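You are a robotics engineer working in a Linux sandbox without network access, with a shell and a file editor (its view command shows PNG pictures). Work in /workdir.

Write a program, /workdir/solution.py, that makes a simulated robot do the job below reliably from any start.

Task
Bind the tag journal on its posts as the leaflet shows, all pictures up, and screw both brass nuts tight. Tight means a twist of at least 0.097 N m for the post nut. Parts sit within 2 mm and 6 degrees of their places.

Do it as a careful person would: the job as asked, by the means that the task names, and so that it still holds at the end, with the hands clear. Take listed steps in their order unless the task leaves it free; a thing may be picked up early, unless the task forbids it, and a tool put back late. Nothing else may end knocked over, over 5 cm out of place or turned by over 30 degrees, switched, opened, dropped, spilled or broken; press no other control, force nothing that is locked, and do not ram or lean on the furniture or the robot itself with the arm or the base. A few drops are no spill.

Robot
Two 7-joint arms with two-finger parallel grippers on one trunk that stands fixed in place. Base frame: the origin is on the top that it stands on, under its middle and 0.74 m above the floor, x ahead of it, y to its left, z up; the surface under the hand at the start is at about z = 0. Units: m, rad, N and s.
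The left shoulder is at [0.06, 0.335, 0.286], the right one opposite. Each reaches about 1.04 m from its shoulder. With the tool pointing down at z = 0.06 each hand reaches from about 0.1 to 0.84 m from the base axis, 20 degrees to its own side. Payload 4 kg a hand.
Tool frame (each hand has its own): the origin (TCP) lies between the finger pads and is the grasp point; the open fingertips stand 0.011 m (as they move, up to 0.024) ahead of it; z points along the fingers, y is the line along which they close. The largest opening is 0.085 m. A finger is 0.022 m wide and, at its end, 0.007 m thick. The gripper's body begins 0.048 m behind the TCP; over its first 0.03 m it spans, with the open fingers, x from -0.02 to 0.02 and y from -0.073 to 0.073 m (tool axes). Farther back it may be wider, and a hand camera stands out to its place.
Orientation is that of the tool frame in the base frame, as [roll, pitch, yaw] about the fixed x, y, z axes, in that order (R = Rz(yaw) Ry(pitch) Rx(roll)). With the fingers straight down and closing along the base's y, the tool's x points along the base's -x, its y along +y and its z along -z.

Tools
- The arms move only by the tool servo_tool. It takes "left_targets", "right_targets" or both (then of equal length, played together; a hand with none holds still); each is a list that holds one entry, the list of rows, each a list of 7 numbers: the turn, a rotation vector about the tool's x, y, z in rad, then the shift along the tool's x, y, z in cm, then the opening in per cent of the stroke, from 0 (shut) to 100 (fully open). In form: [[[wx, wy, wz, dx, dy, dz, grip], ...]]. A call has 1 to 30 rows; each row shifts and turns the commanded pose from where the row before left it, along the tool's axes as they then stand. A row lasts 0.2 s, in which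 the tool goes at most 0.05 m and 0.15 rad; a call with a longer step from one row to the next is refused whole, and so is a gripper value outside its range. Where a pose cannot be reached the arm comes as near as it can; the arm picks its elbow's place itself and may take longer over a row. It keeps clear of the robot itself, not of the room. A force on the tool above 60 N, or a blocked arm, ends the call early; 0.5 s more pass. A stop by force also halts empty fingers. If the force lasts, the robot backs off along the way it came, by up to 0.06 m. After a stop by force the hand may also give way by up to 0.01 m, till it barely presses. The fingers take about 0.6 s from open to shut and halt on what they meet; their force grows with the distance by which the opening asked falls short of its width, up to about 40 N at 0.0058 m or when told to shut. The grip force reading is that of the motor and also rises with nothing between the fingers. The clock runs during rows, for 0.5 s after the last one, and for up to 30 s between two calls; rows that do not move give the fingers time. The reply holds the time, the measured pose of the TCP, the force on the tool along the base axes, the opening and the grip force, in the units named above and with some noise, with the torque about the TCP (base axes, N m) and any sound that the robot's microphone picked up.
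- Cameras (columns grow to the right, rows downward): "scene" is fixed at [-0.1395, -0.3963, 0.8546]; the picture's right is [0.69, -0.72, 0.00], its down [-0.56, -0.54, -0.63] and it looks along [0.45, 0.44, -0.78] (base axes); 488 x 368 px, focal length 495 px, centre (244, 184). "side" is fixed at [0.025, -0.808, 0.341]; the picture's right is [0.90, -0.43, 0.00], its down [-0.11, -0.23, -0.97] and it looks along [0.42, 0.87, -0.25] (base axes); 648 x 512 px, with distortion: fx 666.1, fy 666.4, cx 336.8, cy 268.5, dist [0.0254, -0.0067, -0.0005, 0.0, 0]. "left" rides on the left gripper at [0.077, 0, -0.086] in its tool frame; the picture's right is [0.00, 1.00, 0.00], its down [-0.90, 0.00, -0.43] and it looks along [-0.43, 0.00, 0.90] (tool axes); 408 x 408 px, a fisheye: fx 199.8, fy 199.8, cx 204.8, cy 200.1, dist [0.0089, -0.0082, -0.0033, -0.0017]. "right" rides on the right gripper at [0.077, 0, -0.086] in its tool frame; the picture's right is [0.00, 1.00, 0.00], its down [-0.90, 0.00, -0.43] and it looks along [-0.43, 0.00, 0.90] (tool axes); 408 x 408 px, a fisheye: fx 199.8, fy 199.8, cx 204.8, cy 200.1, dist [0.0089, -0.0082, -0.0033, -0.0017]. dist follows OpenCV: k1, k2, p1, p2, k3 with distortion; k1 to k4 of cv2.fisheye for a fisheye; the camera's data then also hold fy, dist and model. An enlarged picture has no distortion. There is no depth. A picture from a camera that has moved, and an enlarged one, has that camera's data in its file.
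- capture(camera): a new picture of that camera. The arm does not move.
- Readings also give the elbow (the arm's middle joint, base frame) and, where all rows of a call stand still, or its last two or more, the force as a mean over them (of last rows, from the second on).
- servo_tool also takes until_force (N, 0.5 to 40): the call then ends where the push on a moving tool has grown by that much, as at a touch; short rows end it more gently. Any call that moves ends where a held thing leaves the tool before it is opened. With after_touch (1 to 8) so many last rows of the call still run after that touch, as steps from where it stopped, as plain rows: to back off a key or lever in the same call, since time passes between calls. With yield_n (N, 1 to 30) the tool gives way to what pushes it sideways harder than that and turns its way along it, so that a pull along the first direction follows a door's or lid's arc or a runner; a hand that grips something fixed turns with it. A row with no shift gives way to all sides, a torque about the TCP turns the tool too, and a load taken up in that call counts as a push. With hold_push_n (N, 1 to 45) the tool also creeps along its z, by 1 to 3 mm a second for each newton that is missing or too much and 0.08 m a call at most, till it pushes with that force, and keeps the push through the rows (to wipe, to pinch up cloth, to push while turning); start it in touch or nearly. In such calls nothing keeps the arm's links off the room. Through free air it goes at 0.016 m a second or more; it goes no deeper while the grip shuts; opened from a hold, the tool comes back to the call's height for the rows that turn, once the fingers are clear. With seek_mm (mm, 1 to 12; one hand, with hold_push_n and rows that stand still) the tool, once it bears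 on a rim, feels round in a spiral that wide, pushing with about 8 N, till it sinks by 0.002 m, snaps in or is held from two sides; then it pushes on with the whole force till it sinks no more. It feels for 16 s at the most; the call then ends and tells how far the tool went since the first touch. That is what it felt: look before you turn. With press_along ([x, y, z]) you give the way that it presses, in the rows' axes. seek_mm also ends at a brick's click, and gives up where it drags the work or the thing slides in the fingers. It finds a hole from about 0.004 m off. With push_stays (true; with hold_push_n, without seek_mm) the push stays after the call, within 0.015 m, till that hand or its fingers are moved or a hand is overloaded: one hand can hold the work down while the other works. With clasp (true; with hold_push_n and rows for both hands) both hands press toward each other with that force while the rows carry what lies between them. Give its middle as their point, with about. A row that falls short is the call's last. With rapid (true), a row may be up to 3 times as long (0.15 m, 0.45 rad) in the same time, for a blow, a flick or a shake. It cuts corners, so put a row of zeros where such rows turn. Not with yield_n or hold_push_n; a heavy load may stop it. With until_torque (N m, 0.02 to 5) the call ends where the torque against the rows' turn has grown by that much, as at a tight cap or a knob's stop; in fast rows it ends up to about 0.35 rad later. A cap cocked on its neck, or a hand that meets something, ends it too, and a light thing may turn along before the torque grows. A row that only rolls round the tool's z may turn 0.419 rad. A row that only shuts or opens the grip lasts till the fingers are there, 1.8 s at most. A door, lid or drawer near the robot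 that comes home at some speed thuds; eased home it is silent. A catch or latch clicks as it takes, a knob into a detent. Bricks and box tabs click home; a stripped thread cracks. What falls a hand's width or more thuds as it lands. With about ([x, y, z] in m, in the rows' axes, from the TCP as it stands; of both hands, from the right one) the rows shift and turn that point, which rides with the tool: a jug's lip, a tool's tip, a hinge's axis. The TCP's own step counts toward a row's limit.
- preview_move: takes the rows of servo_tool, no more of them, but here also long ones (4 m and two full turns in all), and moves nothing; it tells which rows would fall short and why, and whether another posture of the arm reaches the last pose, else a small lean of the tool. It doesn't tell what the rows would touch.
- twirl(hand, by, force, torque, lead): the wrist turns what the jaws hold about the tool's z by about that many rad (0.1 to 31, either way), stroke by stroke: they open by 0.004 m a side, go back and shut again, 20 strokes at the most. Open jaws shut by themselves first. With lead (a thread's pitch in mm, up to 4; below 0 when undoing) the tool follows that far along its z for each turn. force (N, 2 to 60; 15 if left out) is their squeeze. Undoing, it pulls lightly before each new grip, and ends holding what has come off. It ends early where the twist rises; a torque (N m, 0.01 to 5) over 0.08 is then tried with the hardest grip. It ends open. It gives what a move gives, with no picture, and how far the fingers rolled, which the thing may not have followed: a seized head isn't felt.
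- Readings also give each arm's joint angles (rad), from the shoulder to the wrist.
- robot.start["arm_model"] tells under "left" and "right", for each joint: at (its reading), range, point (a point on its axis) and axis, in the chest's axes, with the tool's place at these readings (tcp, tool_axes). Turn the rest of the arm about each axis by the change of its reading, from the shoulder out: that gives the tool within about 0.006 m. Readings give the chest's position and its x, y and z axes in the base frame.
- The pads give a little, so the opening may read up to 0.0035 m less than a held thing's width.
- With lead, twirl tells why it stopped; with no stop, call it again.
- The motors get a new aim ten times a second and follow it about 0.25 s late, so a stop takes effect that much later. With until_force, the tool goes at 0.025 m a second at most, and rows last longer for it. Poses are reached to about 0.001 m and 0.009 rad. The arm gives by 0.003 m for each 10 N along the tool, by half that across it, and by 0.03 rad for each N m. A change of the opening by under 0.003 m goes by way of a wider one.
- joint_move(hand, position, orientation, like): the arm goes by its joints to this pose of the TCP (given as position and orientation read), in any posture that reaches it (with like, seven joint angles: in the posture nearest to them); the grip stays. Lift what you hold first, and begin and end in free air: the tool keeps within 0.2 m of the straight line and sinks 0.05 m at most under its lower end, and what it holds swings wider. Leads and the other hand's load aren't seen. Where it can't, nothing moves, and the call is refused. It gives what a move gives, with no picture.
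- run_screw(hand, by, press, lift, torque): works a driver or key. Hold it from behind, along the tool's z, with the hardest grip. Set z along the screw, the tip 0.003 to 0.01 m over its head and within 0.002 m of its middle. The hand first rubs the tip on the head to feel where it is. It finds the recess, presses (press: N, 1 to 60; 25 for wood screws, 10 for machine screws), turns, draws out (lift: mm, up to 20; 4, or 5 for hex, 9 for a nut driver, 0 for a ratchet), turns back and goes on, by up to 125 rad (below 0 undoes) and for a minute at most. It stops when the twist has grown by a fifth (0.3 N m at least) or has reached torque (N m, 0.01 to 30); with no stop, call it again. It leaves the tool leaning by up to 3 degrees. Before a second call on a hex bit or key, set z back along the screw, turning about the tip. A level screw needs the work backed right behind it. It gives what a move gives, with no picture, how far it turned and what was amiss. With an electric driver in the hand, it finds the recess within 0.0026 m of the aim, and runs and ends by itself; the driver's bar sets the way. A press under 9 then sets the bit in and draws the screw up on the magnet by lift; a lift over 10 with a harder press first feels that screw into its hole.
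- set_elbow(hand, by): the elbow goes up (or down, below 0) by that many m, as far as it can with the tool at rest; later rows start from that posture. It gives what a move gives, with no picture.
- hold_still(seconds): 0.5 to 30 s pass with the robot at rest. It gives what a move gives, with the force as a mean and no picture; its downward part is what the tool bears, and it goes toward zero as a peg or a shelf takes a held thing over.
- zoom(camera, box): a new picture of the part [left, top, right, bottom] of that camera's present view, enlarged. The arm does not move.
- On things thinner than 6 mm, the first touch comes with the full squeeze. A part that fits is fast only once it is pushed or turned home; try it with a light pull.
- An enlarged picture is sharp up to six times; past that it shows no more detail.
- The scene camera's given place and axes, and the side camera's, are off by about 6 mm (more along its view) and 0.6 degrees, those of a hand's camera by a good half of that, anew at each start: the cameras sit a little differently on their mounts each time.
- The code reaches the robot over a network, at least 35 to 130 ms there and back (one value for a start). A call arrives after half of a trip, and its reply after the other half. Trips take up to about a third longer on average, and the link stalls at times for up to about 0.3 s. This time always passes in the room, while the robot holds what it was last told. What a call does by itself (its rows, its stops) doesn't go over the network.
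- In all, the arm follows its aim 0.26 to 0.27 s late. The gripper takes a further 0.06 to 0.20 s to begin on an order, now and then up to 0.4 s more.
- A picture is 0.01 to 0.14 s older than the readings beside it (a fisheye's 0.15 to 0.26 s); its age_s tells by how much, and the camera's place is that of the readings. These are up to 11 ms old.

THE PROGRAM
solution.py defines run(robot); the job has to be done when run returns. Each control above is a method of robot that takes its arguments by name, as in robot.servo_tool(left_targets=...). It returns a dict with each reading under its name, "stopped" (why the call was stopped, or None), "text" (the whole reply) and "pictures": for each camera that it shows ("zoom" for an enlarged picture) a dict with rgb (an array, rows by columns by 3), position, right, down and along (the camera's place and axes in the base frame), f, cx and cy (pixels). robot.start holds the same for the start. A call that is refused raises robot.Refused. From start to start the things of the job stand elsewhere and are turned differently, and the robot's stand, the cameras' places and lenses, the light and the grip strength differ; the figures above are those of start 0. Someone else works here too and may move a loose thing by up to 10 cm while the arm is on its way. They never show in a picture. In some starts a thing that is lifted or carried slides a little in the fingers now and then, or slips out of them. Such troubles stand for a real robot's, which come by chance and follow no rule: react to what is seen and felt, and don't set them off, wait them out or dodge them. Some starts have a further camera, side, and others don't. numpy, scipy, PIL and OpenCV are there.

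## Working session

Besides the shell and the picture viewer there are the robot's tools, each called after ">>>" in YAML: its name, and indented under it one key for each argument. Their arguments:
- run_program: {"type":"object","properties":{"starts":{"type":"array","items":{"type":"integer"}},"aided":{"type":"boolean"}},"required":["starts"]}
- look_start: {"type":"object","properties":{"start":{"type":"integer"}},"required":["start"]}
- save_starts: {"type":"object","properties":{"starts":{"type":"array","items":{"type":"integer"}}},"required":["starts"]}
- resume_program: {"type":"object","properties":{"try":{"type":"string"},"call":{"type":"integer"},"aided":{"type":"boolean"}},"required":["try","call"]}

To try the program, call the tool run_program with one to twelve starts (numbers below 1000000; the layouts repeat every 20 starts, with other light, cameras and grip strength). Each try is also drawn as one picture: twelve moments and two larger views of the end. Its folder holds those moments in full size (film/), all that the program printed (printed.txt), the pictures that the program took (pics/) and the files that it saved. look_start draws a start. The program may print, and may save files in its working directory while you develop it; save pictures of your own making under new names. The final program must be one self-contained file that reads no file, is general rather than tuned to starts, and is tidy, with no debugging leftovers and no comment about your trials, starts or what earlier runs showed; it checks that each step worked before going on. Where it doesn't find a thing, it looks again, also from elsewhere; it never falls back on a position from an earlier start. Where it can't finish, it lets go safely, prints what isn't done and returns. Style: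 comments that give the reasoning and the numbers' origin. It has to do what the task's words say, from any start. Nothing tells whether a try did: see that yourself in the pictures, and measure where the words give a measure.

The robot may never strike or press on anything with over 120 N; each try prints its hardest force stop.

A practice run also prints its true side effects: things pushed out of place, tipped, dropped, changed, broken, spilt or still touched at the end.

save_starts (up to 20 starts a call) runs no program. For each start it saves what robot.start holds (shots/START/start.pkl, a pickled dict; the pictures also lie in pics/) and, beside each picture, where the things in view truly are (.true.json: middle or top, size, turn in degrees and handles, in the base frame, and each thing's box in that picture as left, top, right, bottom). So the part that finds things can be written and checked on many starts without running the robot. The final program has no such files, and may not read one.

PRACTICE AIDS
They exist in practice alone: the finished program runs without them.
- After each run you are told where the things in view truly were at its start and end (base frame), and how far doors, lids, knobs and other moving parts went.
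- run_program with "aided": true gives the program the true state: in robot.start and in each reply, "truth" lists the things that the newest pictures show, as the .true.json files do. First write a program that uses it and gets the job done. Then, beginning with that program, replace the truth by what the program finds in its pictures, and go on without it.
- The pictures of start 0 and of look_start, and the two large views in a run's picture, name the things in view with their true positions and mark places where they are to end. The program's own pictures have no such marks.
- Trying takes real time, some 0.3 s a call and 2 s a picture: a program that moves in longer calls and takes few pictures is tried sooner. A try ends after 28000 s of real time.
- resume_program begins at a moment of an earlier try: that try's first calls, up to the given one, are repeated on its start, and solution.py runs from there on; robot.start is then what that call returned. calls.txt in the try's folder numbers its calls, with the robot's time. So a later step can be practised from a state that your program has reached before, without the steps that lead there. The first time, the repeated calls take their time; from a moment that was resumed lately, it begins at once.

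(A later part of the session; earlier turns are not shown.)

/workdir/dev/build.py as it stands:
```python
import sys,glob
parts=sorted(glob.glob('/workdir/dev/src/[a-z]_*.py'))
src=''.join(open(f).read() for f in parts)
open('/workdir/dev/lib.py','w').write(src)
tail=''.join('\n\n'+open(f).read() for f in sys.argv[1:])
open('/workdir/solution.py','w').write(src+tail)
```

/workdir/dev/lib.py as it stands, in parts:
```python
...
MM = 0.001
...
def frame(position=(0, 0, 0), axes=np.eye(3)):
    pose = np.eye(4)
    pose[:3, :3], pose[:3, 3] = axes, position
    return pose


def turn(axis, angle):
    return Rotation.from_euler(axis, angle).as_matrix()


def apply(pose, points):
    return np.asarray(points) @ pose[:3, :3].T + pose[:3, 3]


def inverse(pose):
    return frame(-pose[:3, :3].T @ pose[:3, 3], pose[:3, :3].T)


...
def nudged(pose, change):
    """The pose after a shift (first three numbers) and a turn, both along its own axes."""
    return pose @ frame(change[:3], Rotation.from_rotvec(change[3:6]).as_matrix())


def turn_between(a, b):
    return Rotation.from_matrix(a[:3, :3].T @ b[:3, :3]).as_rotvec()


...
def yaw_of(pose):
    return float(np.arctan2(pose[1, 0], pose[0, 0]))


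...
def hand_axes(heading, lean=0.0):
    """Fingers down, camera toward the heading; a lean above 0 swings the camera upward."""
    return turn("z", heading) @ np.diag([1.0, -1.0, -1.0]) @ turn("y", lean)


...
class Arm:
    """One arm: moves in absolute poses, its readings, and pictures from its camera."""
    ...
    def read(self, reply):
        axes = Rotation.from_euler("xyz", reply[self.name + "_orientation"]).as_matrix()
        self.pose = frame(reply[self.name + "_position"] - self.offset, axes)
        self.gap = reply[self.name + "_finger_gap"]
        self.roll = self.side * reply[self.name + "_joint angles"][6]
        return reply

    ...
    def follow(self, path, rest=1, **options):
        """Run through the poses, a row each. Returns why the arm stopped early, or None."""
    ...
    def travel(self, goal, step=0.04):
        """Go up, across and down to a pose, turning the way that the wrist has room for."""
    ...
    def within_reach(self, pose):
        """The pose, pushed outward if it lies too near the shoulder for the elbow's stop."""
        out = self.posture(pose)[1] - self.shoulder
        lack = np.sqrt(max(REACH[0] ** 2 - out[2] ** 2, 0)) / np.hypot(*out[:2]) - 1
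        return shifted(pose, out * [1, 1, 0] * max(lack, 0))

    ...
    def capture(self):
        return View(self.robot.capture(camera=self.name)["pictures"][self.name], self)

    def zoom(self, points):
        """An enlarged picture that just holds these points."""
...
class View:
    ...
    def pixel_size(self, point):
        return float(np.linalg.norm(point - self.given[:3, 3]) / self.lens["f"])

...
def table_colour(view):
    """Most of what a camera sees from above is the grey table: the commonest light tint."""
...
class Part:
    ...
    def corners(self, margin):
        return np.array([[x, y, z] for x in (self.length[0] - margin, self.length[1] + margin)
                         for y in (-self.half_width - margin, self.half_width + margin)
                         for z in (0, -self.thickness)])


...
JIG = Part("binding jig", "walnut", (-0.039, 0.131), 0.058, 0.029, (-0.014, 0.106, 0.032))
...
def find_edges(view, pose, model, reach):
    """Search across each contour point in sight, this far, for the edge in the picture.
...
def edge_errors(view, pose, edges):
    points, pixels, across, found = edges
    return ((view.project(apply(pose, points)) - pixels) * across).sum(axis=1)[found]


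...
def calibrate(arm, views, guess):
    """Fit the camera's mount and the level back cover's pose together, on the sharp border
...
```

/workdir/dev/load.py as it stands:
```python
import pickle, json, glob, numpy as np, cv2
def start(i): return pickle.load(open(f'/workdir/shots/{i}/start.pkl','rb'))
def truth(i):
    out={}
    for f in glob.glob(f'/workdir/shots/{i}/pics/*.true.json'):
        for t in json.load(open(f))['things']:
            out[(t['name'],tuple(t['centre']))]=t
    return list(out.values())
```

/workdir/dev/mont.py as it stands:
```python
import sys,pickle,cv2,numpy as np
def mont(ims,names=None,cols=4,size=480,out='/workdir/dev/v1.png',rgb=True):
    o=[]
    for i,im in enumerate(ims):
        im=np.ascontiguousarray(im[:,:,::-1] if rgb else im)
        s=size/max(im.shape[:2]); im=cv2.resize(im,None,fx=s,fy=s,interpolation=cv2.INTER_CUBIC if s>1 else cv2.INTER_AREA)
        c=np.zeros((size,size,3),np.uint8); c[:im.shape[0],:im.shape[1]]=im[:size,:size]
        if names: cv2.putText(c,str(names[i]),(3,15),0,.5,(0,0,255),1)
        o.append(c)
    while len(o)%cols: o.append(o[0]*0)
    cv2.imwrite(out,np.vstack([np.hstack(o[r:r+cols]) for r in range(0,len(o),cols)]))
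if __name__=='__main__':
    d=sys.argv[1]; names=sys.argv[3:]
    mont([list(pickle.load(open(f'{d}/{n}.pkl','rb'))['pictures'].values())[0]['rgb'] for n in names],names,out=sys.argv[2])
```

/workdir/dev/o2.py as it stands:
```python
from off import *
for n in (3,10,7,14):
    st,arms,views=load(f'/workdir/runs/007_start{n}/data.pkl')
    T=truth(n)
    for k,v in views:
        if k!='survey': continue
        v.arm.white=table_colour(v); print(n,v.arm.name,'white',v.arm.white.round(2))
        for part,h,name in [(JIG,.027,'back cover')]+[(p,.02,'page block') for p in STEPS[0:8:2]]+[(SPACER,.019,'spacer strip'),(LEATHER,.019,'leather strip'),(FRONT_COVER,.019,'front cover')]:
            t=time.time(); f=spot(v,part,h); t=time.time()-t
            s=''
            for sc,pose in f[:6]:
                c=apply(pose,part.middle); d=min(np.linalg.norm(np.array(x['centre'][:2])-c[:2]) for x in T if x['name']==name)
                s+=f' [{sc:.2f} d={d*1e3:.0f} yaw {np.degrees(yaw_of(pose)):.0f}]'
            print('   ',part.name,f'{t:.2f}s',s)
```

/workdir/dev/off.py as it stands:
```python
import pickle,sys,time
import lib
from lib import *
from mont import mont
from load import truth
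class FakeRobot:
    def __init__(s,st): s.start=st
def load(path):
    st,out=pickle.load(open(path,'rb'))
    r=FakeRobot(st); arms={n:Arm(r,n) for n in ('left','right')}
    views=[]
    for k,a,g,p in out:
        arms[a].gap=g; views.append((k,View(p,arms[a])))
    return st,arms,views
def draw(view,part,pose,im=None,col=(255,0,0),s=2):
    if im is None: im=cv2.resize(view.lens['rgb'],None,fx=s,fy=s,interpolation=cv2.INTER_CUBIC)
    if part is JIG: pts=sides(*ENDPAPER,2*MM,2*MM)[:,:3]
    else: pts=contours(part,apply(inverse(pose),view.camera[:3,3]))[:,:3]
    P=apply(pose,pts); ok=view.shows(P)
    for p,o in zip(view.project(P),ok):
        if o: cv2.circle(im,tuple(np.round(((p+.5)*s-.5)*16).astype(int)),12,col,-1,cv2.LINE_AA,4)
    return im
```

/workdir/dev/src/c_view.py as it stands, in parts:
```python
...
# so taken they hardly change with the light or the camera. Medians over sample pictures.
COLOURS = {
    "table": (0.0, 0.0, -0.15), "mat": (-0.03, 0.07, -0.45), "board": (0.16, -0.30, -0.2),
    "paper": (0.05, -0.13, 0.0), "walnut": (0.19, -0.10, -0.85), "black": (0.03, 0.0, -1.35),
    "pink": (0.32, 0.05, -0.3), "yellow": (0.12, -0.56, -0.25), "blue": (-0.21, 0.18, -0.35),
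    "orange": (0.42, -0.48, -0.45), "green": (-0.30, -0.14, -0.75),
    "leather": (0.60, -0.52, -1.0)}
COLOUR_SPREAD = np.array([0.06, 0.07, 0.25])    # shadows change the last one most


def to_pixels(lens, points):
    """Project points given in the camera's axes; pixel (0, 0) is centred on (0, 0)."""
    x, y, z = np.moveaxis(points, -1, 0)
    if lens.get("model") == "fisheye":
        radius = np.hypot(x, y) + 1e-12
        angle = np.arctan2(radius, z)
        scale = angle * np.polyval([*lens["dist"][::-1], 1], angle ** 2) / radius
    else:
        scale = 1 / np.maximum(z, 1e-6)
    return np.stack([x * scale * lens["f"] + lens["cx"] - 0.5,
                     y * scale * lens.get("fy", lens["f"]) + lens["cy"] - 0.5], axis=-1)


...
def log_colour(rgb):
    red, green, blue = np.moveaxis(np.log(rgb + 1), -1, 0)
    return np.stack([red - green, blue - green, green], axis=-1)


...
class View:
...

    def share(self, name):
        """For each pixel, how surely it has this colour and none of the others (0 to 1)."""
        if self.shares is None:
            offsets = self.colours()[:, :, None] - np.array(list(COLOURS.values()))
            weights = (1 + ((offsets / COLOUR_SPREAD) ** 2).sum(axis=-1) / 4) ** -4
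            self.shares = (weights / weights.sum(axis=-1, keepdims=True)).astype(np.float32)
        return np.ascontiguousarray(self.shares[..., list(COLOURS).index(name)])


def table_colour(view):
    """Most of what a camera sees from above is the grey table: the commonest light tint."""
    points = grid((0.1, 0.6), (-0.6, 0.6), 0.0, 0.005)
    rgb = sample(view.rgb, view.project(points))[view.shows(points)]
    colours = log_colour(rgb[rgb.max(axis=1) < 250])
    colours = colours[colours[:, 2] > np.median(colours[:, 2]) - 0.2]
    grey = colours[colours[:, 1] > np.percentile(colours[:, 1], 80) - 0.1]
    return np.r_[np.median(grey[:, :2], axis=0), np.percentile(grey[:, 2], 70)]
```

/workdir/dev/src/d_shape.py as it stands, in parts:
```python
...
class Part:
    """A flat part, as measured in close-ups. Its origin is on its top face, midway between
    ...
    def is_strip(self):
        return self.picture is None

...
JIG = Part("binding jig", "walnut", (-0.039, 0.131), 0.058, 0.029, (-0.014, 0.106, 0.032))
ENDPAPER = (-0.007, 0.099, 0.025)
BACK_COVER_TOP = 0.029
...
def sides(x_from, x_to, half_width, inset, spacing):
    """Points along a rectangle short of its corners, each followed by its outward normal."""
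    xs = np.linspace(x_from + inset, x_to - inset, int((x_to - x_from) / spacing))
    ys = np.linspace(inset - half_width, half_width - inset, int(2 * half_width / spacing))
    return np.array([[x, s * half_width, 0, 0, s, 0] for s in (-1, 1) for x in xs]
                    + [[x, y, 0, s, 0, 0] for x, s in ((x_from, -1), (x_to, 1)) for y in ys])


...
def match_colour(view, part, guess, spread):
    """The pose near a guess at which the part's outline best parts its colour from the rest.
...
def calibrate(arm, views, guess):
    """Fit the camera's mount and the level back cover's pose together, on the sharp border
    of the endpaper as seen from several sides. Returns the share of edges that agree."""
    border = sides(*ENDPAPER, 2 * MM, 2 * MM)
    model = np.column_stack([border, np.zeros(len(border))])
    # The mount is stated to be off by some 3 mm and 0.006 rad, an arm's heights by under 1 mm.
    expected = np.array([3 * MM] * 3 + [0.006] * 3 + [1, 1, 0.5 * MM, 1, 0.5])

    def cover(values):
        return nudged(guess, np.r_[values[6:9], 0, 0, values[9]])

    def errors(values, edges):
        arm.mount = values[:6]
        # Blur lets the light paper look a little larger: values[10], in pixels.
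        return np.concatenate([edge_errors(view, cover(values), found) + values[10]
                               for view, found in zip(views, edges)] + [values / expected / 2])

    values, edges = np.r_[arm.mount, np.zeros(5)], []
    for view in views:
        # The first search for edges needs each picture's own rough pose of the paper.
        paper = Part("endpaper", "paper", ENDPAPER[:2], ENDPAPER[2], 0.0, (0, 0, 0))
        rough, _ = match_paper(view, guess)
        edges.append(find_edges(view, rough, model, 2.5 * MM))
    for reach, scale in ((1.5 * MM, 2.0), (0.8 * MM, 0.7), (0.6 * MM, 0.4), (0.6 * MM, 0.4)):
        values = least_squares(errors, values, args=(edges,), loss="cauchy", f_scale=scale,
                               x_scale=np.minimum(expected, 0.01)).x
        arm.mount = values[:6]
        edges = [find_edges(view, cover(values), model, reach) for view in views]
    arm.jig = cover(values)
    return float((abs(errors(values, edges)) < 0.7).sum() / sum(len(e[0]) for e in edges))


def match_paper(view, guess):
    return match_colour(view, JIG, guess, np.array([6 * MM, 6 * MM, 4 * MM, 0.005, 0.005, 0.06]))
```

```bash
cd /workdir/dev; python3 - <<'EOF'
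import re
s=open('src/c_view.py').read()
a=s.index('COLOURS = {'); b=s.index('def to_pixels')
s=s[:a]+'''COLOURS = {
    "table": (0.0, 0.0, -0.1), "mat": (-0.03, 0.07, -0.5), "board": (0.14, -0.28, -0.2),
    "paper": (0.055, -0.13, 0.0), "walnut": (0.19, -0.10, -0.85), "black": (0.04, -0.01, -1.2),
    "pink": (0.32, 0.05, -0.28), "yellow": (0.12, -0.54, -0.2), "blue": (-0.20, 0.17, -0.26),
    "orange": (0.37, -0.43, -0.36), "green": (-0.27, -0.15, -0.65),
    "leather": (0.50, -0.40, -0.75)}
COLOUR_SPREAD = np.array([0.04, 0.05, 0.22])    # shadows change the last one most
SHEEN = 0.1    # the lamp's gleam adds white to a colour, about this share of the table's


'''+s[b:]
a=s.index('    def share(self, name):'); b=s.index('def table_colour')
s=s[:a]+'''    def share(self, name):
        """For each pixel, how surely it has this colour and none of the others (0 to 1)."""
        if self.shares is None:
            colours = self.colours()
            weights = {key: colour_likeness(colours, mean) for key, mean in COLOURS.items()}
            total = sum(weights.values())
            self.shares = {key: (w / total).astype(np.float32) for key, w in weights.items()}
        return self.shares[name]


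def colour_likeness(colours, mean):
    """A long-tailed bell round a known colour, drawn out the way that a gleam changes it."""
    rgb = np.exp(np.array([mean[0], 0, mean[1]]) + mean[2])
    gleam = log_colour(255 * (rgb + SHEEN)) - log_colour(255 * rgb)
    whiten = np.linalg.cholesky(np.linalg.inv(np.diag(COLOUR_SPREAD ** 2) + np.outer(gleam, gleam)))
    return (1 + (((colours - mean) @ whiten) ** 2).sum(axis=-1) / 4) ** -4


'''+s[b:]
open('src/c_view.py','w').write(s)
EOF
python3 build.py; python3 o2.py
```

```text
3 left white [ 0.03 -0.08  5.1 ]
    binding jig 0.84s  [0.88 d=5 yaw 90]
    pink page block 0.76s  [0.84 d=6 yaw -90] [0.31 d=56 yaw -90]
    yellow page block 0.76s  [0.78 d=3 yaw -90]
    blue page block 0.76s  [0.79 d=4 yaw -90]
    orange page block 0.74s  [0.79 d=8 yaw -90]
    spacer strip 0.40s  [0.74 d=246 yaw 90] [0.65 d=250 yaw 90] [0.63 d=200 yaw 8] [0.62 d=391 yaw 128] [0.56 d=7 yaw 82] [0.53 d=6 yaw 82]
    leather strip 0.39s  [0.50 d=8 yaw 98] [0.34 d=448 yaw 68] [0.34 d=441 yaw 60]
    front cover 0.82s  [0.61 d=7 yaw -98]
3 right white [ 0.07 -0.09  5.34]
    binding jig 0.76s  [0.70 d=15 yaw -90]
    pink page block 0.73s  [0.51 d=6 yaw -90]
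    yellow page block 0.72s 
    blue page block 0.71s 
    orange page block 0.71s 
    spacer strip 0.39s  [0.64 d=4 yaw 82] [0.59 d=4 yaw 82] [0.59 d=4 yaw 82] [0.44 d=252 yaw 68] [0.43 d=9 yaw 82] [0.42 d=171 yaw 142]
    leather strip 0.38s  [0.87 d=0 yaw 82]
    front cover 0.77s  [0.58 d=2 yaw -98]
10 left white [ 0.11 -0.13  5.28]
    binding jig 0.71s  [0.80 d=14 yaw 90]
    pink page block 0.69s  [0.84 d=8 yaw -82]
    yellow page block 0.67s  [0.86 d=5 yaw -82]
    blue page block 0.68s  [0.84 d=8 yaw -82]
    orange page block 0.67s  [0.85 d=9 yaw -82]
    spacer strip 0.36s  [0.59 d=226 yaw 173] [0.47 d=433 yaw 75] [0.46 d=245 yaw 8] [0.42 d=232 yaw 37] [0.40 d=295 yaw 60] [0.38 d=530 yaw 75]
    leather strip 0.37s 
    front cover 0.76s  [0.40 d=9 yaw -82]
10 right white [ 0.12 -0.12  5.25]
    binding jig 0.68s  [0.76 d=1 yaw -90]
    pink page block 0.70s  [0.79 d=8 yaw -82]
    yellow page block 0.70s 
    blue page block 0.70s  [0.59 d=8 yaw -82]
    orange page block 0.69s  [0.66 d=12 yaw -82]
    spacer strip 0.38s  [0.75 d=266 yaw 112] [0.71 d=179 yaw 90] [0.60 d=234 yaw 112] [0.49 d=264 yaw 60] [0.39 d=305 yaw 150] [0.34 d=296 yaw 90]
    leather strip 0.38s  [0.72 d=6 yaw 90] [0.33 d=359 yaw 120] [0.33 d=323 yaw 120] [0.30 d=498 yaw 98]
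    front cover 0.75s  [0.66 d=5 yaw -90]
7 left white [ 0.   -0.09  5.32]
    binding jig 0.65s  [0.80 d=5 yaw 90]
    pink page block 0.67s  [0.83 d=3 yaw -90]
    yellow page block 0.69s  [0.86 d=0 yaw -90]
    blue page block 0.68s  [0.84 d=1 yaw -90]
    orange page block 0.68s  [0.84 d=4 yaw -90]
    spacer strip 0.38s  [0.61 d=234 yaw 98] [0.58 d=202 yaw 173] [0.54 d=240 yaw 90] [0.44 d=325 yaw 82] [0.43 d=189 yaw 30] [0.42 d=416 yaw 60]
    leather strip 0.38s 
    front cover 0.76s  [0.54 d=4 yaw -98]
7 right white [ 0.12 -0.13  5.25]
    binding jig 0.65s  [0.65 d=9 yaw -90]
    pink page block 0.68s  [0.78 d=4 yaw -90]
    yellow page block 0.65s 
    blue page block 0.65s  [0.34 d=5 yaw -98]
    orange page block 0.66s  [0.61 d=4 yaw -90]
    spacer strip 0.36s  [0.50 d=255 yaw 68] [0.39 d=228 yaw 105] [0.31 d=173 yaw 135] [0.30 d=11 yaw 82]
    leather strip 0.36s  [0.56 d=5 yaw 82] [0.32 d=375 yaw 120] [0.32 d=407 yaw 120] [0.31 d=395 yaw 8] [0.30 d=436 yaw 82]
    front cover 0.74s  [0.55 d=3 yaw -90]
14 left white [ 0.05 -0.09  5.04]
    binding jig 0.68s  [0.89 d=4 yaw 90]
    pink page block 0.70s  [0.89 d=5 yaw -90] [0.31 d=59 yaw -90]
    yellow page block 0.68s  [0.79 d=4 yaw -90]
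    blue page block 0.68s  [0.84 d=5 yaw -90]
    orange page block 0.67s  [0.85 d=5 yaw -90]
    spacer strip 0.37s  [0.79 d=256 yaw 90] [0.64 d=259 yaw 90] [0.61 d=252 yaw 173] [0.53 d=2 yaw 98] [0.53 d=304 yaw 98] [0.52 d=11 yaw 98]
    leather strip 0.38s  [0.48 d=10 yaw 98]
    front cover 0.76s  [0.66 d=4 yaw -90]
14 right white [ 0.05 -0.09  5.1 ]
    binding jig 0.69s  [0.73 d=13 yaw -90]
    pink page block 0.70s  [0.59 d=4 yaw -90]
    yellow page block 0.70s 
    blue page block 0.71s 
    orange page block 0.71s 
    spacer strip 0.38s  [0.80 d=382 yaw 112] [0.70 d=304 yaw 90] [0.68 d=348 yaw 112] [0.62 d=2 yaw 90] [0.54 d=6 yaw 82] [0.50 d=6 yaw 82]
    leather strip 0.37s  [0.88 d=6 yaw 90]
    front cover 0.73s  [0.56 d=6 yaw -90]
```

```bash
cd /workdir/dev; cat > o6.py <<'EOF'
from off import *
ims=[]
for n in (3,10,7,14):
    st,arms,views=load(f'/workdir/runs/007_start{n}/data.pkl')
    J=[t for t in truth(n) if t['name']=='back cover'][0]['centre']
    for k,v in views:
        if k=='survey': v.arm.white=table_colour(v)
    for a in arms.values():
        vs=[v for k,v in views if k=='cal' and v.arm is a]
        guess=frame([J[0]+.004,J[1]+.046-.005,.029],turn('z',-np.pi/2+.04))
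        t=time.time(); q=calibrate(a,vs,guess)
        print(n,a.name,f'{time.time()-t:.1f}s q={q:.2f}','mount',(a.mount*1e3).round(1),'jig',((a.jig[:3,3]-[J[0],J[1]+.046,.029])*1e3).round(2),np.degrees(yaw_of(a.jig)).round(2),'offset',(a.offset*1e3).round(2))
        if n in (3,7): ims+= [draw(v,JIG,a.jig) for v in vs]
mont(ims,cols=4,size=480)
EOF
python3 o6.py
```

```text
3 left 0.8s q=0.13 mount [  1.2  -9.1   0.1 -18.1  37.7  -8.8] jig [ -7.32  -7.75 -13.16] -88.82 offset [ 0.76 -0.57  0.75]
3 right 0.6s q=0.94 mount [  1.8  -0.5   0.5   0.4 -14.1  25.2] jig [ 1.15 -0.64  0.54] -91.73 offset [ 0.09  0.63 -0.72]
10 left 0.6s q=0.72 mount [ -0.3   2.3   8.6  14.   22.8 -46.6] jig [-4.22 -1.41 -6.56] -87.08 offset [ 0.27 -0.11  0.26]
10 right 0.6s q=0.89 mount [ 3.2 -2.1 -0.3 -5.2 -1.  12. ] jig [-0.13 -0.36  0.5 ] -90.55 offset [-0.12  0.64 -0.32]
7 left 0.7s q=0.29 mount [  4.   -8.    3.2 -37.9  -7.3 -21.9] jig [ -2.23  -3.07 -10.4 ] -89.4 offset [-0.38  0.36  0.82]
7 right 0.6s q=0.77 mount [ 2.6 -0.9 -3.1 -8.4  3.1  2.4] jig [ 2.21 -2.36  4.38] -90.11 offset [ 0.37 -0.92 -0.83]
14 left 0.6s q=0.77 mount [  0.7   1.8   7.3   1.6   4.4 -14.3] jig [-2.29 -2.61 -6.6 ] -89.37 offset [-0.05  0.67  0.46]
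14 right 0.6s q=0.83 mount [ 1.4 -2.3 -3.2  6.  -3.1 44.8] jig [ 2.74 -0.07 -1.47] -92.62 offset [ 0.04 -0.55 -0.45]
```

View /workdir/dev/v1.png

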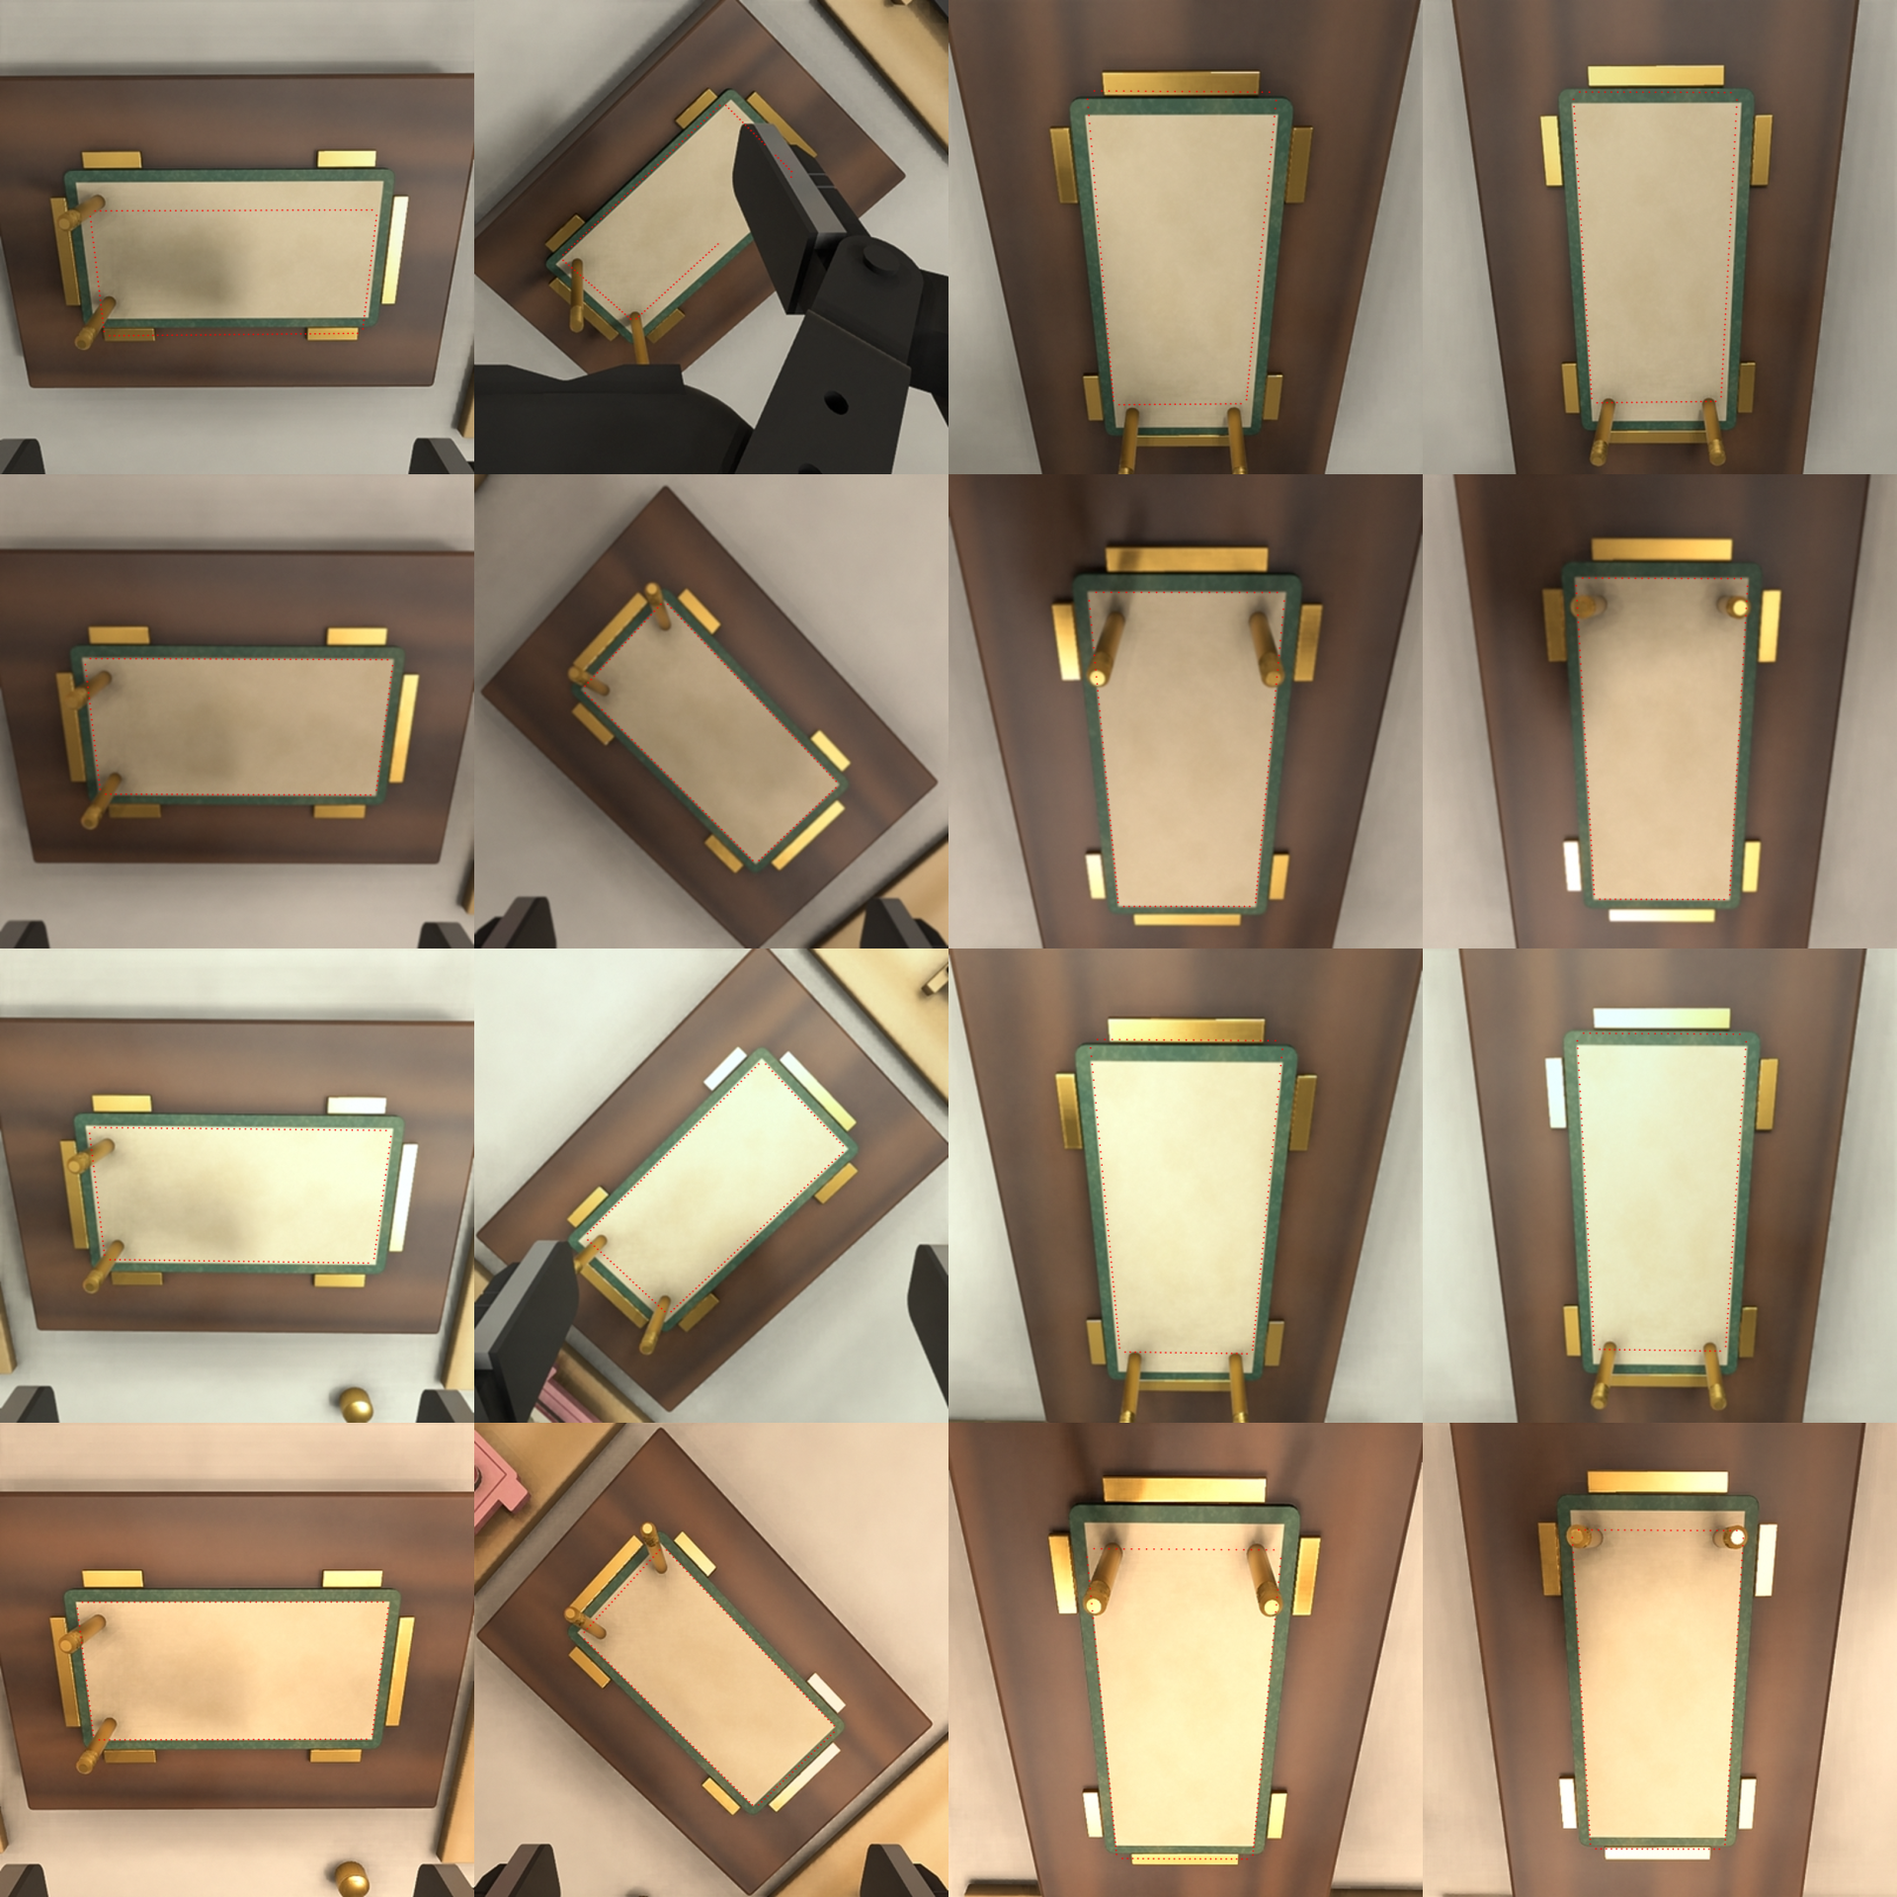

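```bash
cd /workdir/dev; python3 - <<'EOF'
s=open('src/d_shape.py').read()
s=s.replace('''        paper = Part("endpaper", "paper", ENDPAPER[:2], ENDPAPER[2], 0.0, (0, 0, 0))
        rough, _ = match_paper(view, guess)
''','''        rough, _ = match_colour(view, ENDPAPER, guess, np.array([7 * MM] * 3 + [0.01, 0.01, 0.06]))
''')
s=s[:s.index('def match_paper')].rstrip()+'\n\n\n'
s=s.replace('ENDPAPER = (-0.007, 0.099, 0.025)','ENDPAPER = Part("endpaper", "paper table board", (-0.007, 0.099), 0.025, 0.0)')
s=s.replace('sides(*ENDPAPER, 2 * MM, 2 * MM)','sides(*ENDPAPER.length, ENDPAPER.half_width, 2 * MM, 2 * MM)')
s=s.replace('return self.picture is None','return self.length[1] < 0.01')
open('src/d_shape.py','w').write(s)
s=open('src/c_view.py').read()
s=s.replace('def share(self, name):','def share(self, names):').replace('return self.shares[name]','return sum(self.shares[name] for name in names.split())').replace('how surely it has this colour and none','how surely it has one of these colours and none')
open('src/c_view.py','w').write(s)
s=open('off.py').read()
s=s.replace('sides(*ENDPAPER,2*MM,2*MM)','sides(*ENDPAPER.length,ENDPAPER.half_width,2*MM,2*MM)')
open('off.py','w').write(s)
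EOF
python3 build.py; python3 o6.py
```

```text
3 left 0.5s q=0.99 mount [ 1.7  1.6 -0.4  4.2 -0.5  2.6] jig [-0.61  0.53 -0.79] -89.97 offset [ 0.76 -0.57  0.75]
3 right 0.5s q=0.94 mount [  1.8  -0.5   0.5   0.4 -14.1  25.2] jig [ 1.15 -0.64  0.54] -91.72 offset [ 0.09  0.63 -0.72]
10 left 0.4s q=0.90 mount [-2.6  0.9  1.4  0.3 13.7  3.6] jig [-0.15  0.44 -0.43] -90.01 offset [ 0.27 -0.11  0.26]
10 right 0.5s q=0.89 mount [ 3.2 -2.1 -0.3 -5.2 -1.  12.1] jig [-0.13 -0.36  0.5 ] -90.55 offset [-0.12  0.64 -0.32]
7 left 0.4s q=0.99 mount [ 0.6  0.7 -1.6 -1.6 -2.2 -8.1] jig [ 0.1  -0.95 -0.77] -89.95 offset [-0.38  0.36  0.82]
7 right 0.4s q=0.99 mount [ -0.   -0.9   1.7 -10.2   4.3   0.5] jig [-0.29  0.09  0.2 ] -90.0 offset [ 0.37 -0.92 -0.83]
14 left 0.4s q=0.85 mount [-0.8  3.4  1.5  4.7  0.6 -8.3] jig [-0.19 -0.62  0.06] -89.76 offset [-0.05  0.67  0.46]
14 right 0.5s q=0.83 mount [ 1.4 -2.3 -3.2  6.  -3.4 45.4] jig [ 2.77 -0.07 -1.48] -92.66 offset [ 0.04 -0.55 -0.45]
```

```bash
cd /workdir/dev; cat > o7.py <<'EOF'
from off import *
border=sides(*ENDPAPER.length,ENDPAPER.half_width,2*MM,2*MM); model=np.column_stack([border,np.zeros(len(border))])
ims=[]
for n,an in ((7,'right'),(14,'right'),(3,'right'),(10,'left'),(14,'left')):
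    st,arms,views=load(f'/workdir/runs/007_start{n}/data.pkl')
    J=[t for t in truth(n) if t['name']=='back cover'][0]['centre']
    for k,v in views:
        if k=='survey': v.arm.white=table_colour(v)
    a=arms[an]
    vs=[v for k,v in views if k=='cal' and v.arm is a]
    guess=frame([J[0],J[1]+.046,.029],turn('z',-np.pi/2))
    q=calibrate(a,vs,guess); print(n,an,q,(a.mount*1e3).round(1))
    for v in vs:
        e=find_edges(v,a.jig,model,1.5*MM); 
        r=least_squares(lambda c:edge_errors(v,nudged(a.jig,c[:6]),e)+c[6]*0,np.zeros(7),loss='cauchy',f_scale=.4,x_scale=MM)
        er=edge_errors(v,a.jig,e)
        print('   ',v.lens.get('age_s'),'px',round(v.pixel_size(a.jig[:3,3])*1e3,2),'res mean %.2f sd %.2f'%(er.mean(),er.std()),'own pose',(r.x[:6]*1e3).round(2),'sd',np.median(abs(r.fun)).round(2), 'f',v.lens['f'])
        if n==14 and an=='right': ims.append(draw(v,JIG,a.jig))
mont(ims,cols=2,size=816)
EOF
python3 o7.py
```

```text
7 right 0.9887820512820513 [ -0.   -0.9   1.7 -10.2   4.3   0.5]
    0.245 px 0.44 res mean -0.40 sd 0.29 own pose [  0.05   0.2    0.7  -11.85   0.47   0.26] sd 0.05 f 443.5
    0.237 px 0.53 res mean -0.29 sd 0.26 own pose [-0.12 -0.11  0.36  8.17 -7.26 -0.07] sd 0.08 f 372.5
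    0.242 px 0.34 res mean -0.32 sd 0.52 own pose [-0.22  0.11  0.71 -1.39  1.76 -0.59] sd 0.07 f 520.9
    0.25 px 0.38 res mean -0.31 sd 0.19 own pose [-0.12 -0.07  0.7   2.63  2.16  0.27] sd 0.1 f 487.9
14 right 0.8349358974358975 [ 1.4 -2.3 -3.2  6.  -3.4 45.5]
    0.221 px 0.44 res mean -0.40 sd 0.39 own pose [ -0.13   0.11   0.37  -6.46 -12.     3.  ] sd 0.05 f 445.8
    0.229 px 0.54 res mean -0.68 sd 0.56 own pose [-0.4  -0.11  1.85 16.62 -0.26 -0.35] sd 0.1 f 375.0
    0.236 px 0.34 res mean -0.59 sd 1.04 own pose [-0.65 -0.74  1.87 20.3   7.73  5.32] sd 0.08 f 521.8
    0.225 px 0.38 res mean -0.56 sd 0.33 own pose [-0.13 -0.05  1.74 12.36  8.35  1.26] sd 0.07 f 494.1
3 right 0.9407051282051282 [  1.8  -0.5   0.5   0.5 -13.8  24.6]
    0.188 px 0.44 res mean -0.92 sd 0.62 own pose [ -0.35   0.49   1.91 -12.21  -2.14   0.65] sd 0.07 f 444.4
    0.188 px 0.53 res mean -0.65 sd 0.28 own pose [ 0.09 -0.08  1.59 16.88 -0.53  0.23] sd 0.15 f 377.1
    0.189 px 0.33 res mean -0.72 sd 0.50 own pose [-0.66  0.01  1.95  5.59  7.92  0.52] sd 0.08 f 523.1
    0.197 px 0.38 res mean -0.67 sd 0.42 own pose [-0.19 -0.03  2.09 -0.69 10.21 -0.71] sd 0.08 f 491.8
10 left 0.8974358974358975 [-2.6  0.9  1.4  0.3 13.7  3.5]
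    0.215 px 0.44 res mean -0.63 sd 0.34 own pose [ -0.19   0.2    0.52 -18.1  -13.38   2.18] sd 0.07 f 446.7
    0.205 px 0.52 res mean -0.28 sd 0.42 own pose [-0.12 -0.02  0.48  2.08 -4.71 -0.08] sd 0.16 f 385.7
    0.196 px 0.42 res mean -0.44 sd 0.79 own pose [  0.39   0.11   0.81 -12.22  -5.01   4.85] sd 0.05 f 521.8
    0.226 px 0.43 res mean -0.38 sd 0.23 own pose [ 0.11 -0.12  0.52 -6.65 -8.13  1.7 ] sd 0.09 f 486.7
14 left 0.8518518518518519 [-0.8  3.4  1.5  4.7  0.6 -8.3]
    0.182 px 0.44 res mean 0.14 sd 0.25 own pose [ 0.04 -0.06 -0.35 -4.19  1.34 -0.15] sd 0.05 f 439.5
    0.193 px 0.52 res mean 0.10 sd 0.28 own pose [-0.07 -0.16 -0.35  0.17 -3.02  1.34] sd 0.04 f 407.6
    0.167 px 0.42 res mean -0.06 sd 0.60 own pose [  0.13  -0.08   0.07   4.12 -10.78  -1.89] sd 0.04 f 511.5
    0.189 px 0.43 res mean -0.18 sd 0.67 own pose [-1.000e-02  3.600e-01 -3.000e-02  5.570e+00 -1.342e+01 -1.590e+00] sd 0.05 f 483.8
```

```bash
cd /workdir/dev; python3 -c "
from off import *
st,arms,views=load('/workdir/runs/007_start14/data.pkl')
for k,v in views:
    p=v.lens; print(k,v.arm.name,{a:b for a,b in p.items() if a!='rgb'}); print('   tool z',v.tool[:3,2].round(3))
" | tail -12
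```

```text
cal left {'position': array([0.2948, 0.104 , 0.1969]), 'right': array([-1.0e+00,  4.8e-03, -2.0e-04]), 'down': array([0.0036, 0.7682, 0.6403]), 'along': array([ 0.0032,  0.6403, -0.7682]), 'f': 511.5, 'cx': 204.8, 'cy': 363.0, 'age_s': 0.167}
   tool z [ 0.001  0.248 -0.969]
cal left {'position': array([0.295 , 0.1483, 0.2148]), 'right': array([-1.    , -0.0026, -0.0039]), 'down': array([-0.004 ,  0.9017,  0.4324]), 'along': array([ 0.0024,  0.4324, -0.9017]), 'f': 483.8, 'cx': 204.7, 'cy': 340.8, 'age_s': 0.189}
   tool z [ 0.004  0.002 -1.   ]
cal right {'position': array([0.3416, 0.1948, 0.2149]), 'right': array([-7.e-04, -1.e+00,  0.e+00]), 'down': array([-9.029e-01,  7.000e-04,  4.299e-01]), 'along': array([-4.299e-01,  3.000e-04, -9.029e-01]), 'f': 445.8, 'cx': 204.7, 'cy': 309.6, 'age_s': 0.221}
   tool z [ 0. -0. -1.]
cal right {'position': array([0.2872, 0.1872, 0.2211]), 'right': array([ 0.7041, -0.71  , -0.0023]), 'down': array([-0.7026, -0.6972,  0.1424]), 'along': array([-0.1027, -0.0987, -0.9898]), 'f': 375.0, 'cx': 203.3, 'cy': 301.6, 'age_s': 0.229}
   tool z [ 0.21   0.211 -0.955]
cal right {'position': array([0.2942, 0.2875, 0.1981]), 'right': array([ 1.e+00, -2.e-03,  2.e-04]), 'down': array([-0.0018, -0.7662,  0.6427]), 'along': array([-0.0011, -0.6427, -0.7662]), 'f': 521.8, 'cx': 203.1, 'cy': 362.1, 'age_s': 0.236}
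   tool z [-0.    -0.251 -0.968]
cal right {'position': array([0.2949, 0.2422, 0.2155]), 'right': array([ 1.    , -0.0018,  0.0012]), 'down': array([-0.0022, -0.9029,  0.43  ]), 'along': array([ 2.000e-04, -4.300e-01, -9.029e-01]), 'f': 494.1, 'cx': 203.2, 'cy': 336.7, 'age_s': 0.225}
   tool z [ 0.001  0.    -1.   ]
```

```bash
cd /workdir/dev; cat > t_dbg.py <<'EOF'
import pickle
def err(arm, goal): return str(np.round((arm.pose - goal)[:3, 3] * 1e3, 2)) + str(np.round(turn_between(goal, arm.pose) * 1e3, 1))
def eased(start, path):
    a, b = ([start] + path)[-2:]
    return path[:-1] + [a @ frame(t * (inverse(a) @ b)[:3, 3], Rotation.from_rotvec(t * turn_between(a, b)).as_matrix()) for t in (0.5, 0.8, 0.95, 1.0)]
def arrive(self, path):
    self.follow(eased(self.aim, path))
Arm.arrive = arrive
def run(robot):
    arms = [Arm(robot, n) for n in ('left', 'right')]
    out = []
    J = [t for t in robot.start['truth'] if t['name'] == 'back cover'][0]['centre']
    jig = frame([J[0], J[1] + 0.046, 0.029], turn('z', -np.pi / 2))
    arms[0].travel(frame([0.35, 0.55, 0.28], hand_axes(0.0)))
    arm = arms[1]
    arm.travel(frame([0.35, -0.15, 0.28], hand_axes(0.0)))
    out.append(('survey', arm.name, arm.gap, arm.capture().lens))
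    side = np.pi / 2
    for heading, lean in ((0, 0), (side / 2, 0.3), (side, -0.25), (side, 0), (-0.5, -0.2), (-0.6, 0.2)):
        axes = hand_axes(heading, lean)
        pose = arm.within_reach(frame(apply(jig, JIG.middle) - axes @ [0.03, 0, 0.10], axes))
        arm.travel(pose); print('arrive', err(arm, pose))
        box = apply(jig, JIG.corners(0.0) * [.9, .85, 0] + [.005, 0, 0])
        out.append(('cal0', arm.name, arm.gap, arm.zoom(box).lens))
        for k in range(3):
            arm.read(robot.hold_still(seconds=0.5)); print('   hold', err(arm, pose))
        out.append(('cal', arm.name, arm.gap, arm.zoom(box).lens))
        for k in range(4):
            e = inverse(arm.pose) @ pose
            arm.follow([nudged(arm.aim, np.r_[e[:3, 3], turn_between(arm.pose, pose)])]); print('   corr', err(arm, pose), 'aim', np.round((arm.aim - pose)[:3, 3] * 1e3, 2))
    pickle.dump((robot.start, out), open('data.pkl', 'wb'))
EOF
python3 build.py t_dbg.py
```

```text
(no output)
```

>>> run_program:
  starts: [14]
  aided: true

```text
start 14: the program ran to its end; ended at 79 s after 65 calls; force stops 0; side effects: none; picture: runs/011_start14/film.png
truly, at the start (base frame, m): page block middle [0.27, 0.363, 0.019], turned -92.0 degrees; spacer strip middle [0.27, 0.032, 0.018], turned -90.0 degrees; page block middle [0.398, 0.503, 0.019], turned -92.0 degrees; spacer strip middle [0.27, -0.014, 0.018], turned -90.0 degrees; page block middle [0.274, 0.507, 0.019], turned -92.0 degrees; spacer strip middle [0.27, -0.06, 0.018], turned -90.0 degrees; page block middle [0.394, 0.359, 0.019], turned -92.0 degrees; spacer strip middle [0.27, -0.106, 0.018], turned -90.0 degrees; front cover middle [0.392, -0.015, 0.018], turned -90.0 degrees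; leather strip middle [0.27, -0.152, 0.018], turned -90.0 degrees; post nut middle [0.215, -0.131, 0.015], turned 84.0 degrees; post nut middle [0.17, -0.184, 0.007], turned -22.0 degrees; spacer board middle [0.33, -0.06, 0.008], turned -90.0 degrees; page board middle [0.334, 0.433, 0.008], turned -92.0 degrees; back cover middle [0.295, 0.195, 0.048], turned -90.0 degrees; leaflet middle [0.592, 0.174, 0.133], turned -93.0 degrees
truly, at the end (base frame, m): page block middle [0.27, 0.363, 0.019], turned -92.0 degrees; spacer strip middle [0.27, 0.032, 0.018], turned -90.0 degrees; page block middle [0.398, 0.503, 0.019], turned -92.0 degrees; spacer strip middle [0.27, -0.014, 0.018], turned -90.0 degrees; page block middle [0.274, 0.507, 0.019], turned -92.0 degrees; spacer strip middle [0.27, -0.06, 0.018], turned -90.0 degrees; page block middle [0.394, 0.359, 0.019], turned -92.0 degrees; spacer strip middle [0.27, -0.106, 0.018], turned -90.0 degrees; front cover middle [0.392, -0.015, 0.018], turned -90.0 degrees; leather strip middle [0.27, -0.152, 0.018], turned -90.0 degrees; post nut middle [0.215, -0.131, 0.015], turned 84.0 degrees; post nut middle [0.17, -0.184, 0.007], turned -22.0 degrees; back cover middle [0.295, 0.195, 0.048], turned -90.0 degrees; binding jig middle [0.295, 0.195, 0.014], turned -90.0 degrees; page board middle [0.334, 0.433, 0.008], turned -92.0 degrees; spacer board middle [0.33, -0.06, 0.008], turned -90.0 degrees
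[ 0.6  2.  -2. ]
   corr [ 0.26  0.15 -0.55][ 0.6  2.  -2. ] aim [-0.26  0.55 -0.35]
   corr [0.46 0.15 0.55][-0.6  2.   7. ] aim [-0.51  0.4   0.2 ]
   corr [-1.04 -0.05 -0.75][-0.4  2.  -2. ] aim [-0.97  0.25 -0.35]
   corr [0.36 0.15 0.15][ -1.6 -12.   -2. ] aim [0.08 0.3  0.39]
arrive [-0.38 -0.49 -0.02][ 1.1 -1.  -1.5]
   hold [-0.38 -0.49  0.08][ 1.1 -1.  -1.5]
   hold [-0.38 -0.49  0.08][ 1.1 -1.  -1.5]
   hold [-0.38 -0.49  0.08][ 1.1 -1.  -1.5]
   corr [ 0.42  0.11 -0.12][ 1.1 -1.  -1.5] aim [ 0.38  0.49 -0.08]
   corr [ 0.32  0.21 -0.22][-1.8 -1.   7.1] aim [-0.04  0.38  0.03]
   corr [-0.08 -0.09  0.68][ 1.1  7.  -1.5] aim [-0.36  0.16  0.25]
   corr [ 0.22  0.01 -0.72][ 1.1 -3.  -1.5] aim [-0.27  0.25 -0.43]
arrive [-0.04  0.18  0.34][-0.1 -2.   1.7]
   hold [-0.14  0.08  0.54][-0.1 -2.   1.7]
   hold [-0.14  0.08  0.54][-0.1 -2.   1.7]
   hold [-0.14  0.08  0.54][-0.1 -2.   1.7]
   corr [-0.14  0.08  0.54][-0.1 -2.   1.7] aim [ 0.14 -0.08 -0.54]
   corr [ 0.26  0.08 -0.66][-0.1 -2.   1.7] aim [ 0.29 -0.15 -1.07]
   corr [ 0.46 -0.62  0.14][ 4.3  4.  -8.9] aim [ 0.03 -0.23 -0.41]
   corr [-0.44  0.38  0.04][-5.7  6.   3.7] aim [-0.42  0.39 -0.55]
arrive [0.06 0.15 0.35][ 3.6 -2.   1.8]
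   hold [0.06 0.05 0.15][ 3.6 -2.   1.8]
   hold [0.16 0.05 0.15][ 3.6 -2.   1.8]
   hold [0.06 0.05 0.15][ 3.6 -2.   1.8]
   corr [-0.04 -0.05  0.15][-3.6  5.   1.8] aim [-0.06 -0.05 -0.15]
   corr [0.06 0.15 0.25][ 3.6 -2.   1.8] aim [-0.01 -0.   -0.3 ]
   corr [ 0.56 -0.15 -0.05][-3.6 -2.  -3.2] aim [-0.07 -0.15 -0.55]
   corr [-1.04 -0.15 -0.05][-3.6 -2.  -3.2] aim [-0.62 -0.   -0.5 ]
arrive [ 1.02  0.58 -0.22][ 1.4  1.  -1. ]
   hold [ 0.92  0.58 -0.22][ 1.4  1.  -1. ]
   hold [ 0.92  0.58 -0.22][ 1.4  1.  -1. ]
   hold [ 0.92  0.58 -0.22][ 1.4  1.  -1. ]
   corr [-0.28 -0.72  0.08][-6.4 -1.   1. ] aim [-0.92 -0.58  0.22]
   corr [-0.78  0.38  0.08][ 1.4  1.  -1. ] aim [-0.65  0.14  0.14]
   corr [-0.28 -0.52  0.28][ 1.4  1.  -1. ] aim [ 0.13 -0.24  0.05]
   corr [0.32 0.58 0.18][ 1.4  1.  -1. ] aim [ 0.4   0.29 -0.23]
arrive [ 0.02  0.13 -0.2 ][ 0.8 -1.   3.9]
   hold [ 0.02  0.13 -0.1 ][ 0.8 -1.   3.9]
   hold [ 0.02  0.13 -0.1 ][ 0.8 -1.   3.9]
   hold [ 0.02  0.13 -0.1 ][ 0.8 -1.   3.9]
   corr [ 0.02  0.13 -0.2 ][ 0.8 -1.   3.9] aim [-0.02 -0.13  0.1 ]
   corr [-0.38  0.23  0.1 ][-6.2 -3.  -6.9] aim [-0.04 -0.26  0.29]
   corr [ 0.22 -0.57  0.2 ][ 0.6  8.  -4.9] aim [ 0.34 -0.49  0.19]
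   corr [-0.48  0.03  0.3 ][ 0.8 -1.   3.9] aim [ 0.13  0.08 -0.01]
```

```bash
cd /workdir; cat runs/009_start14/printed.txt
```

```text
cat: runs/009_start14/printed.txt: No such file or directory
```

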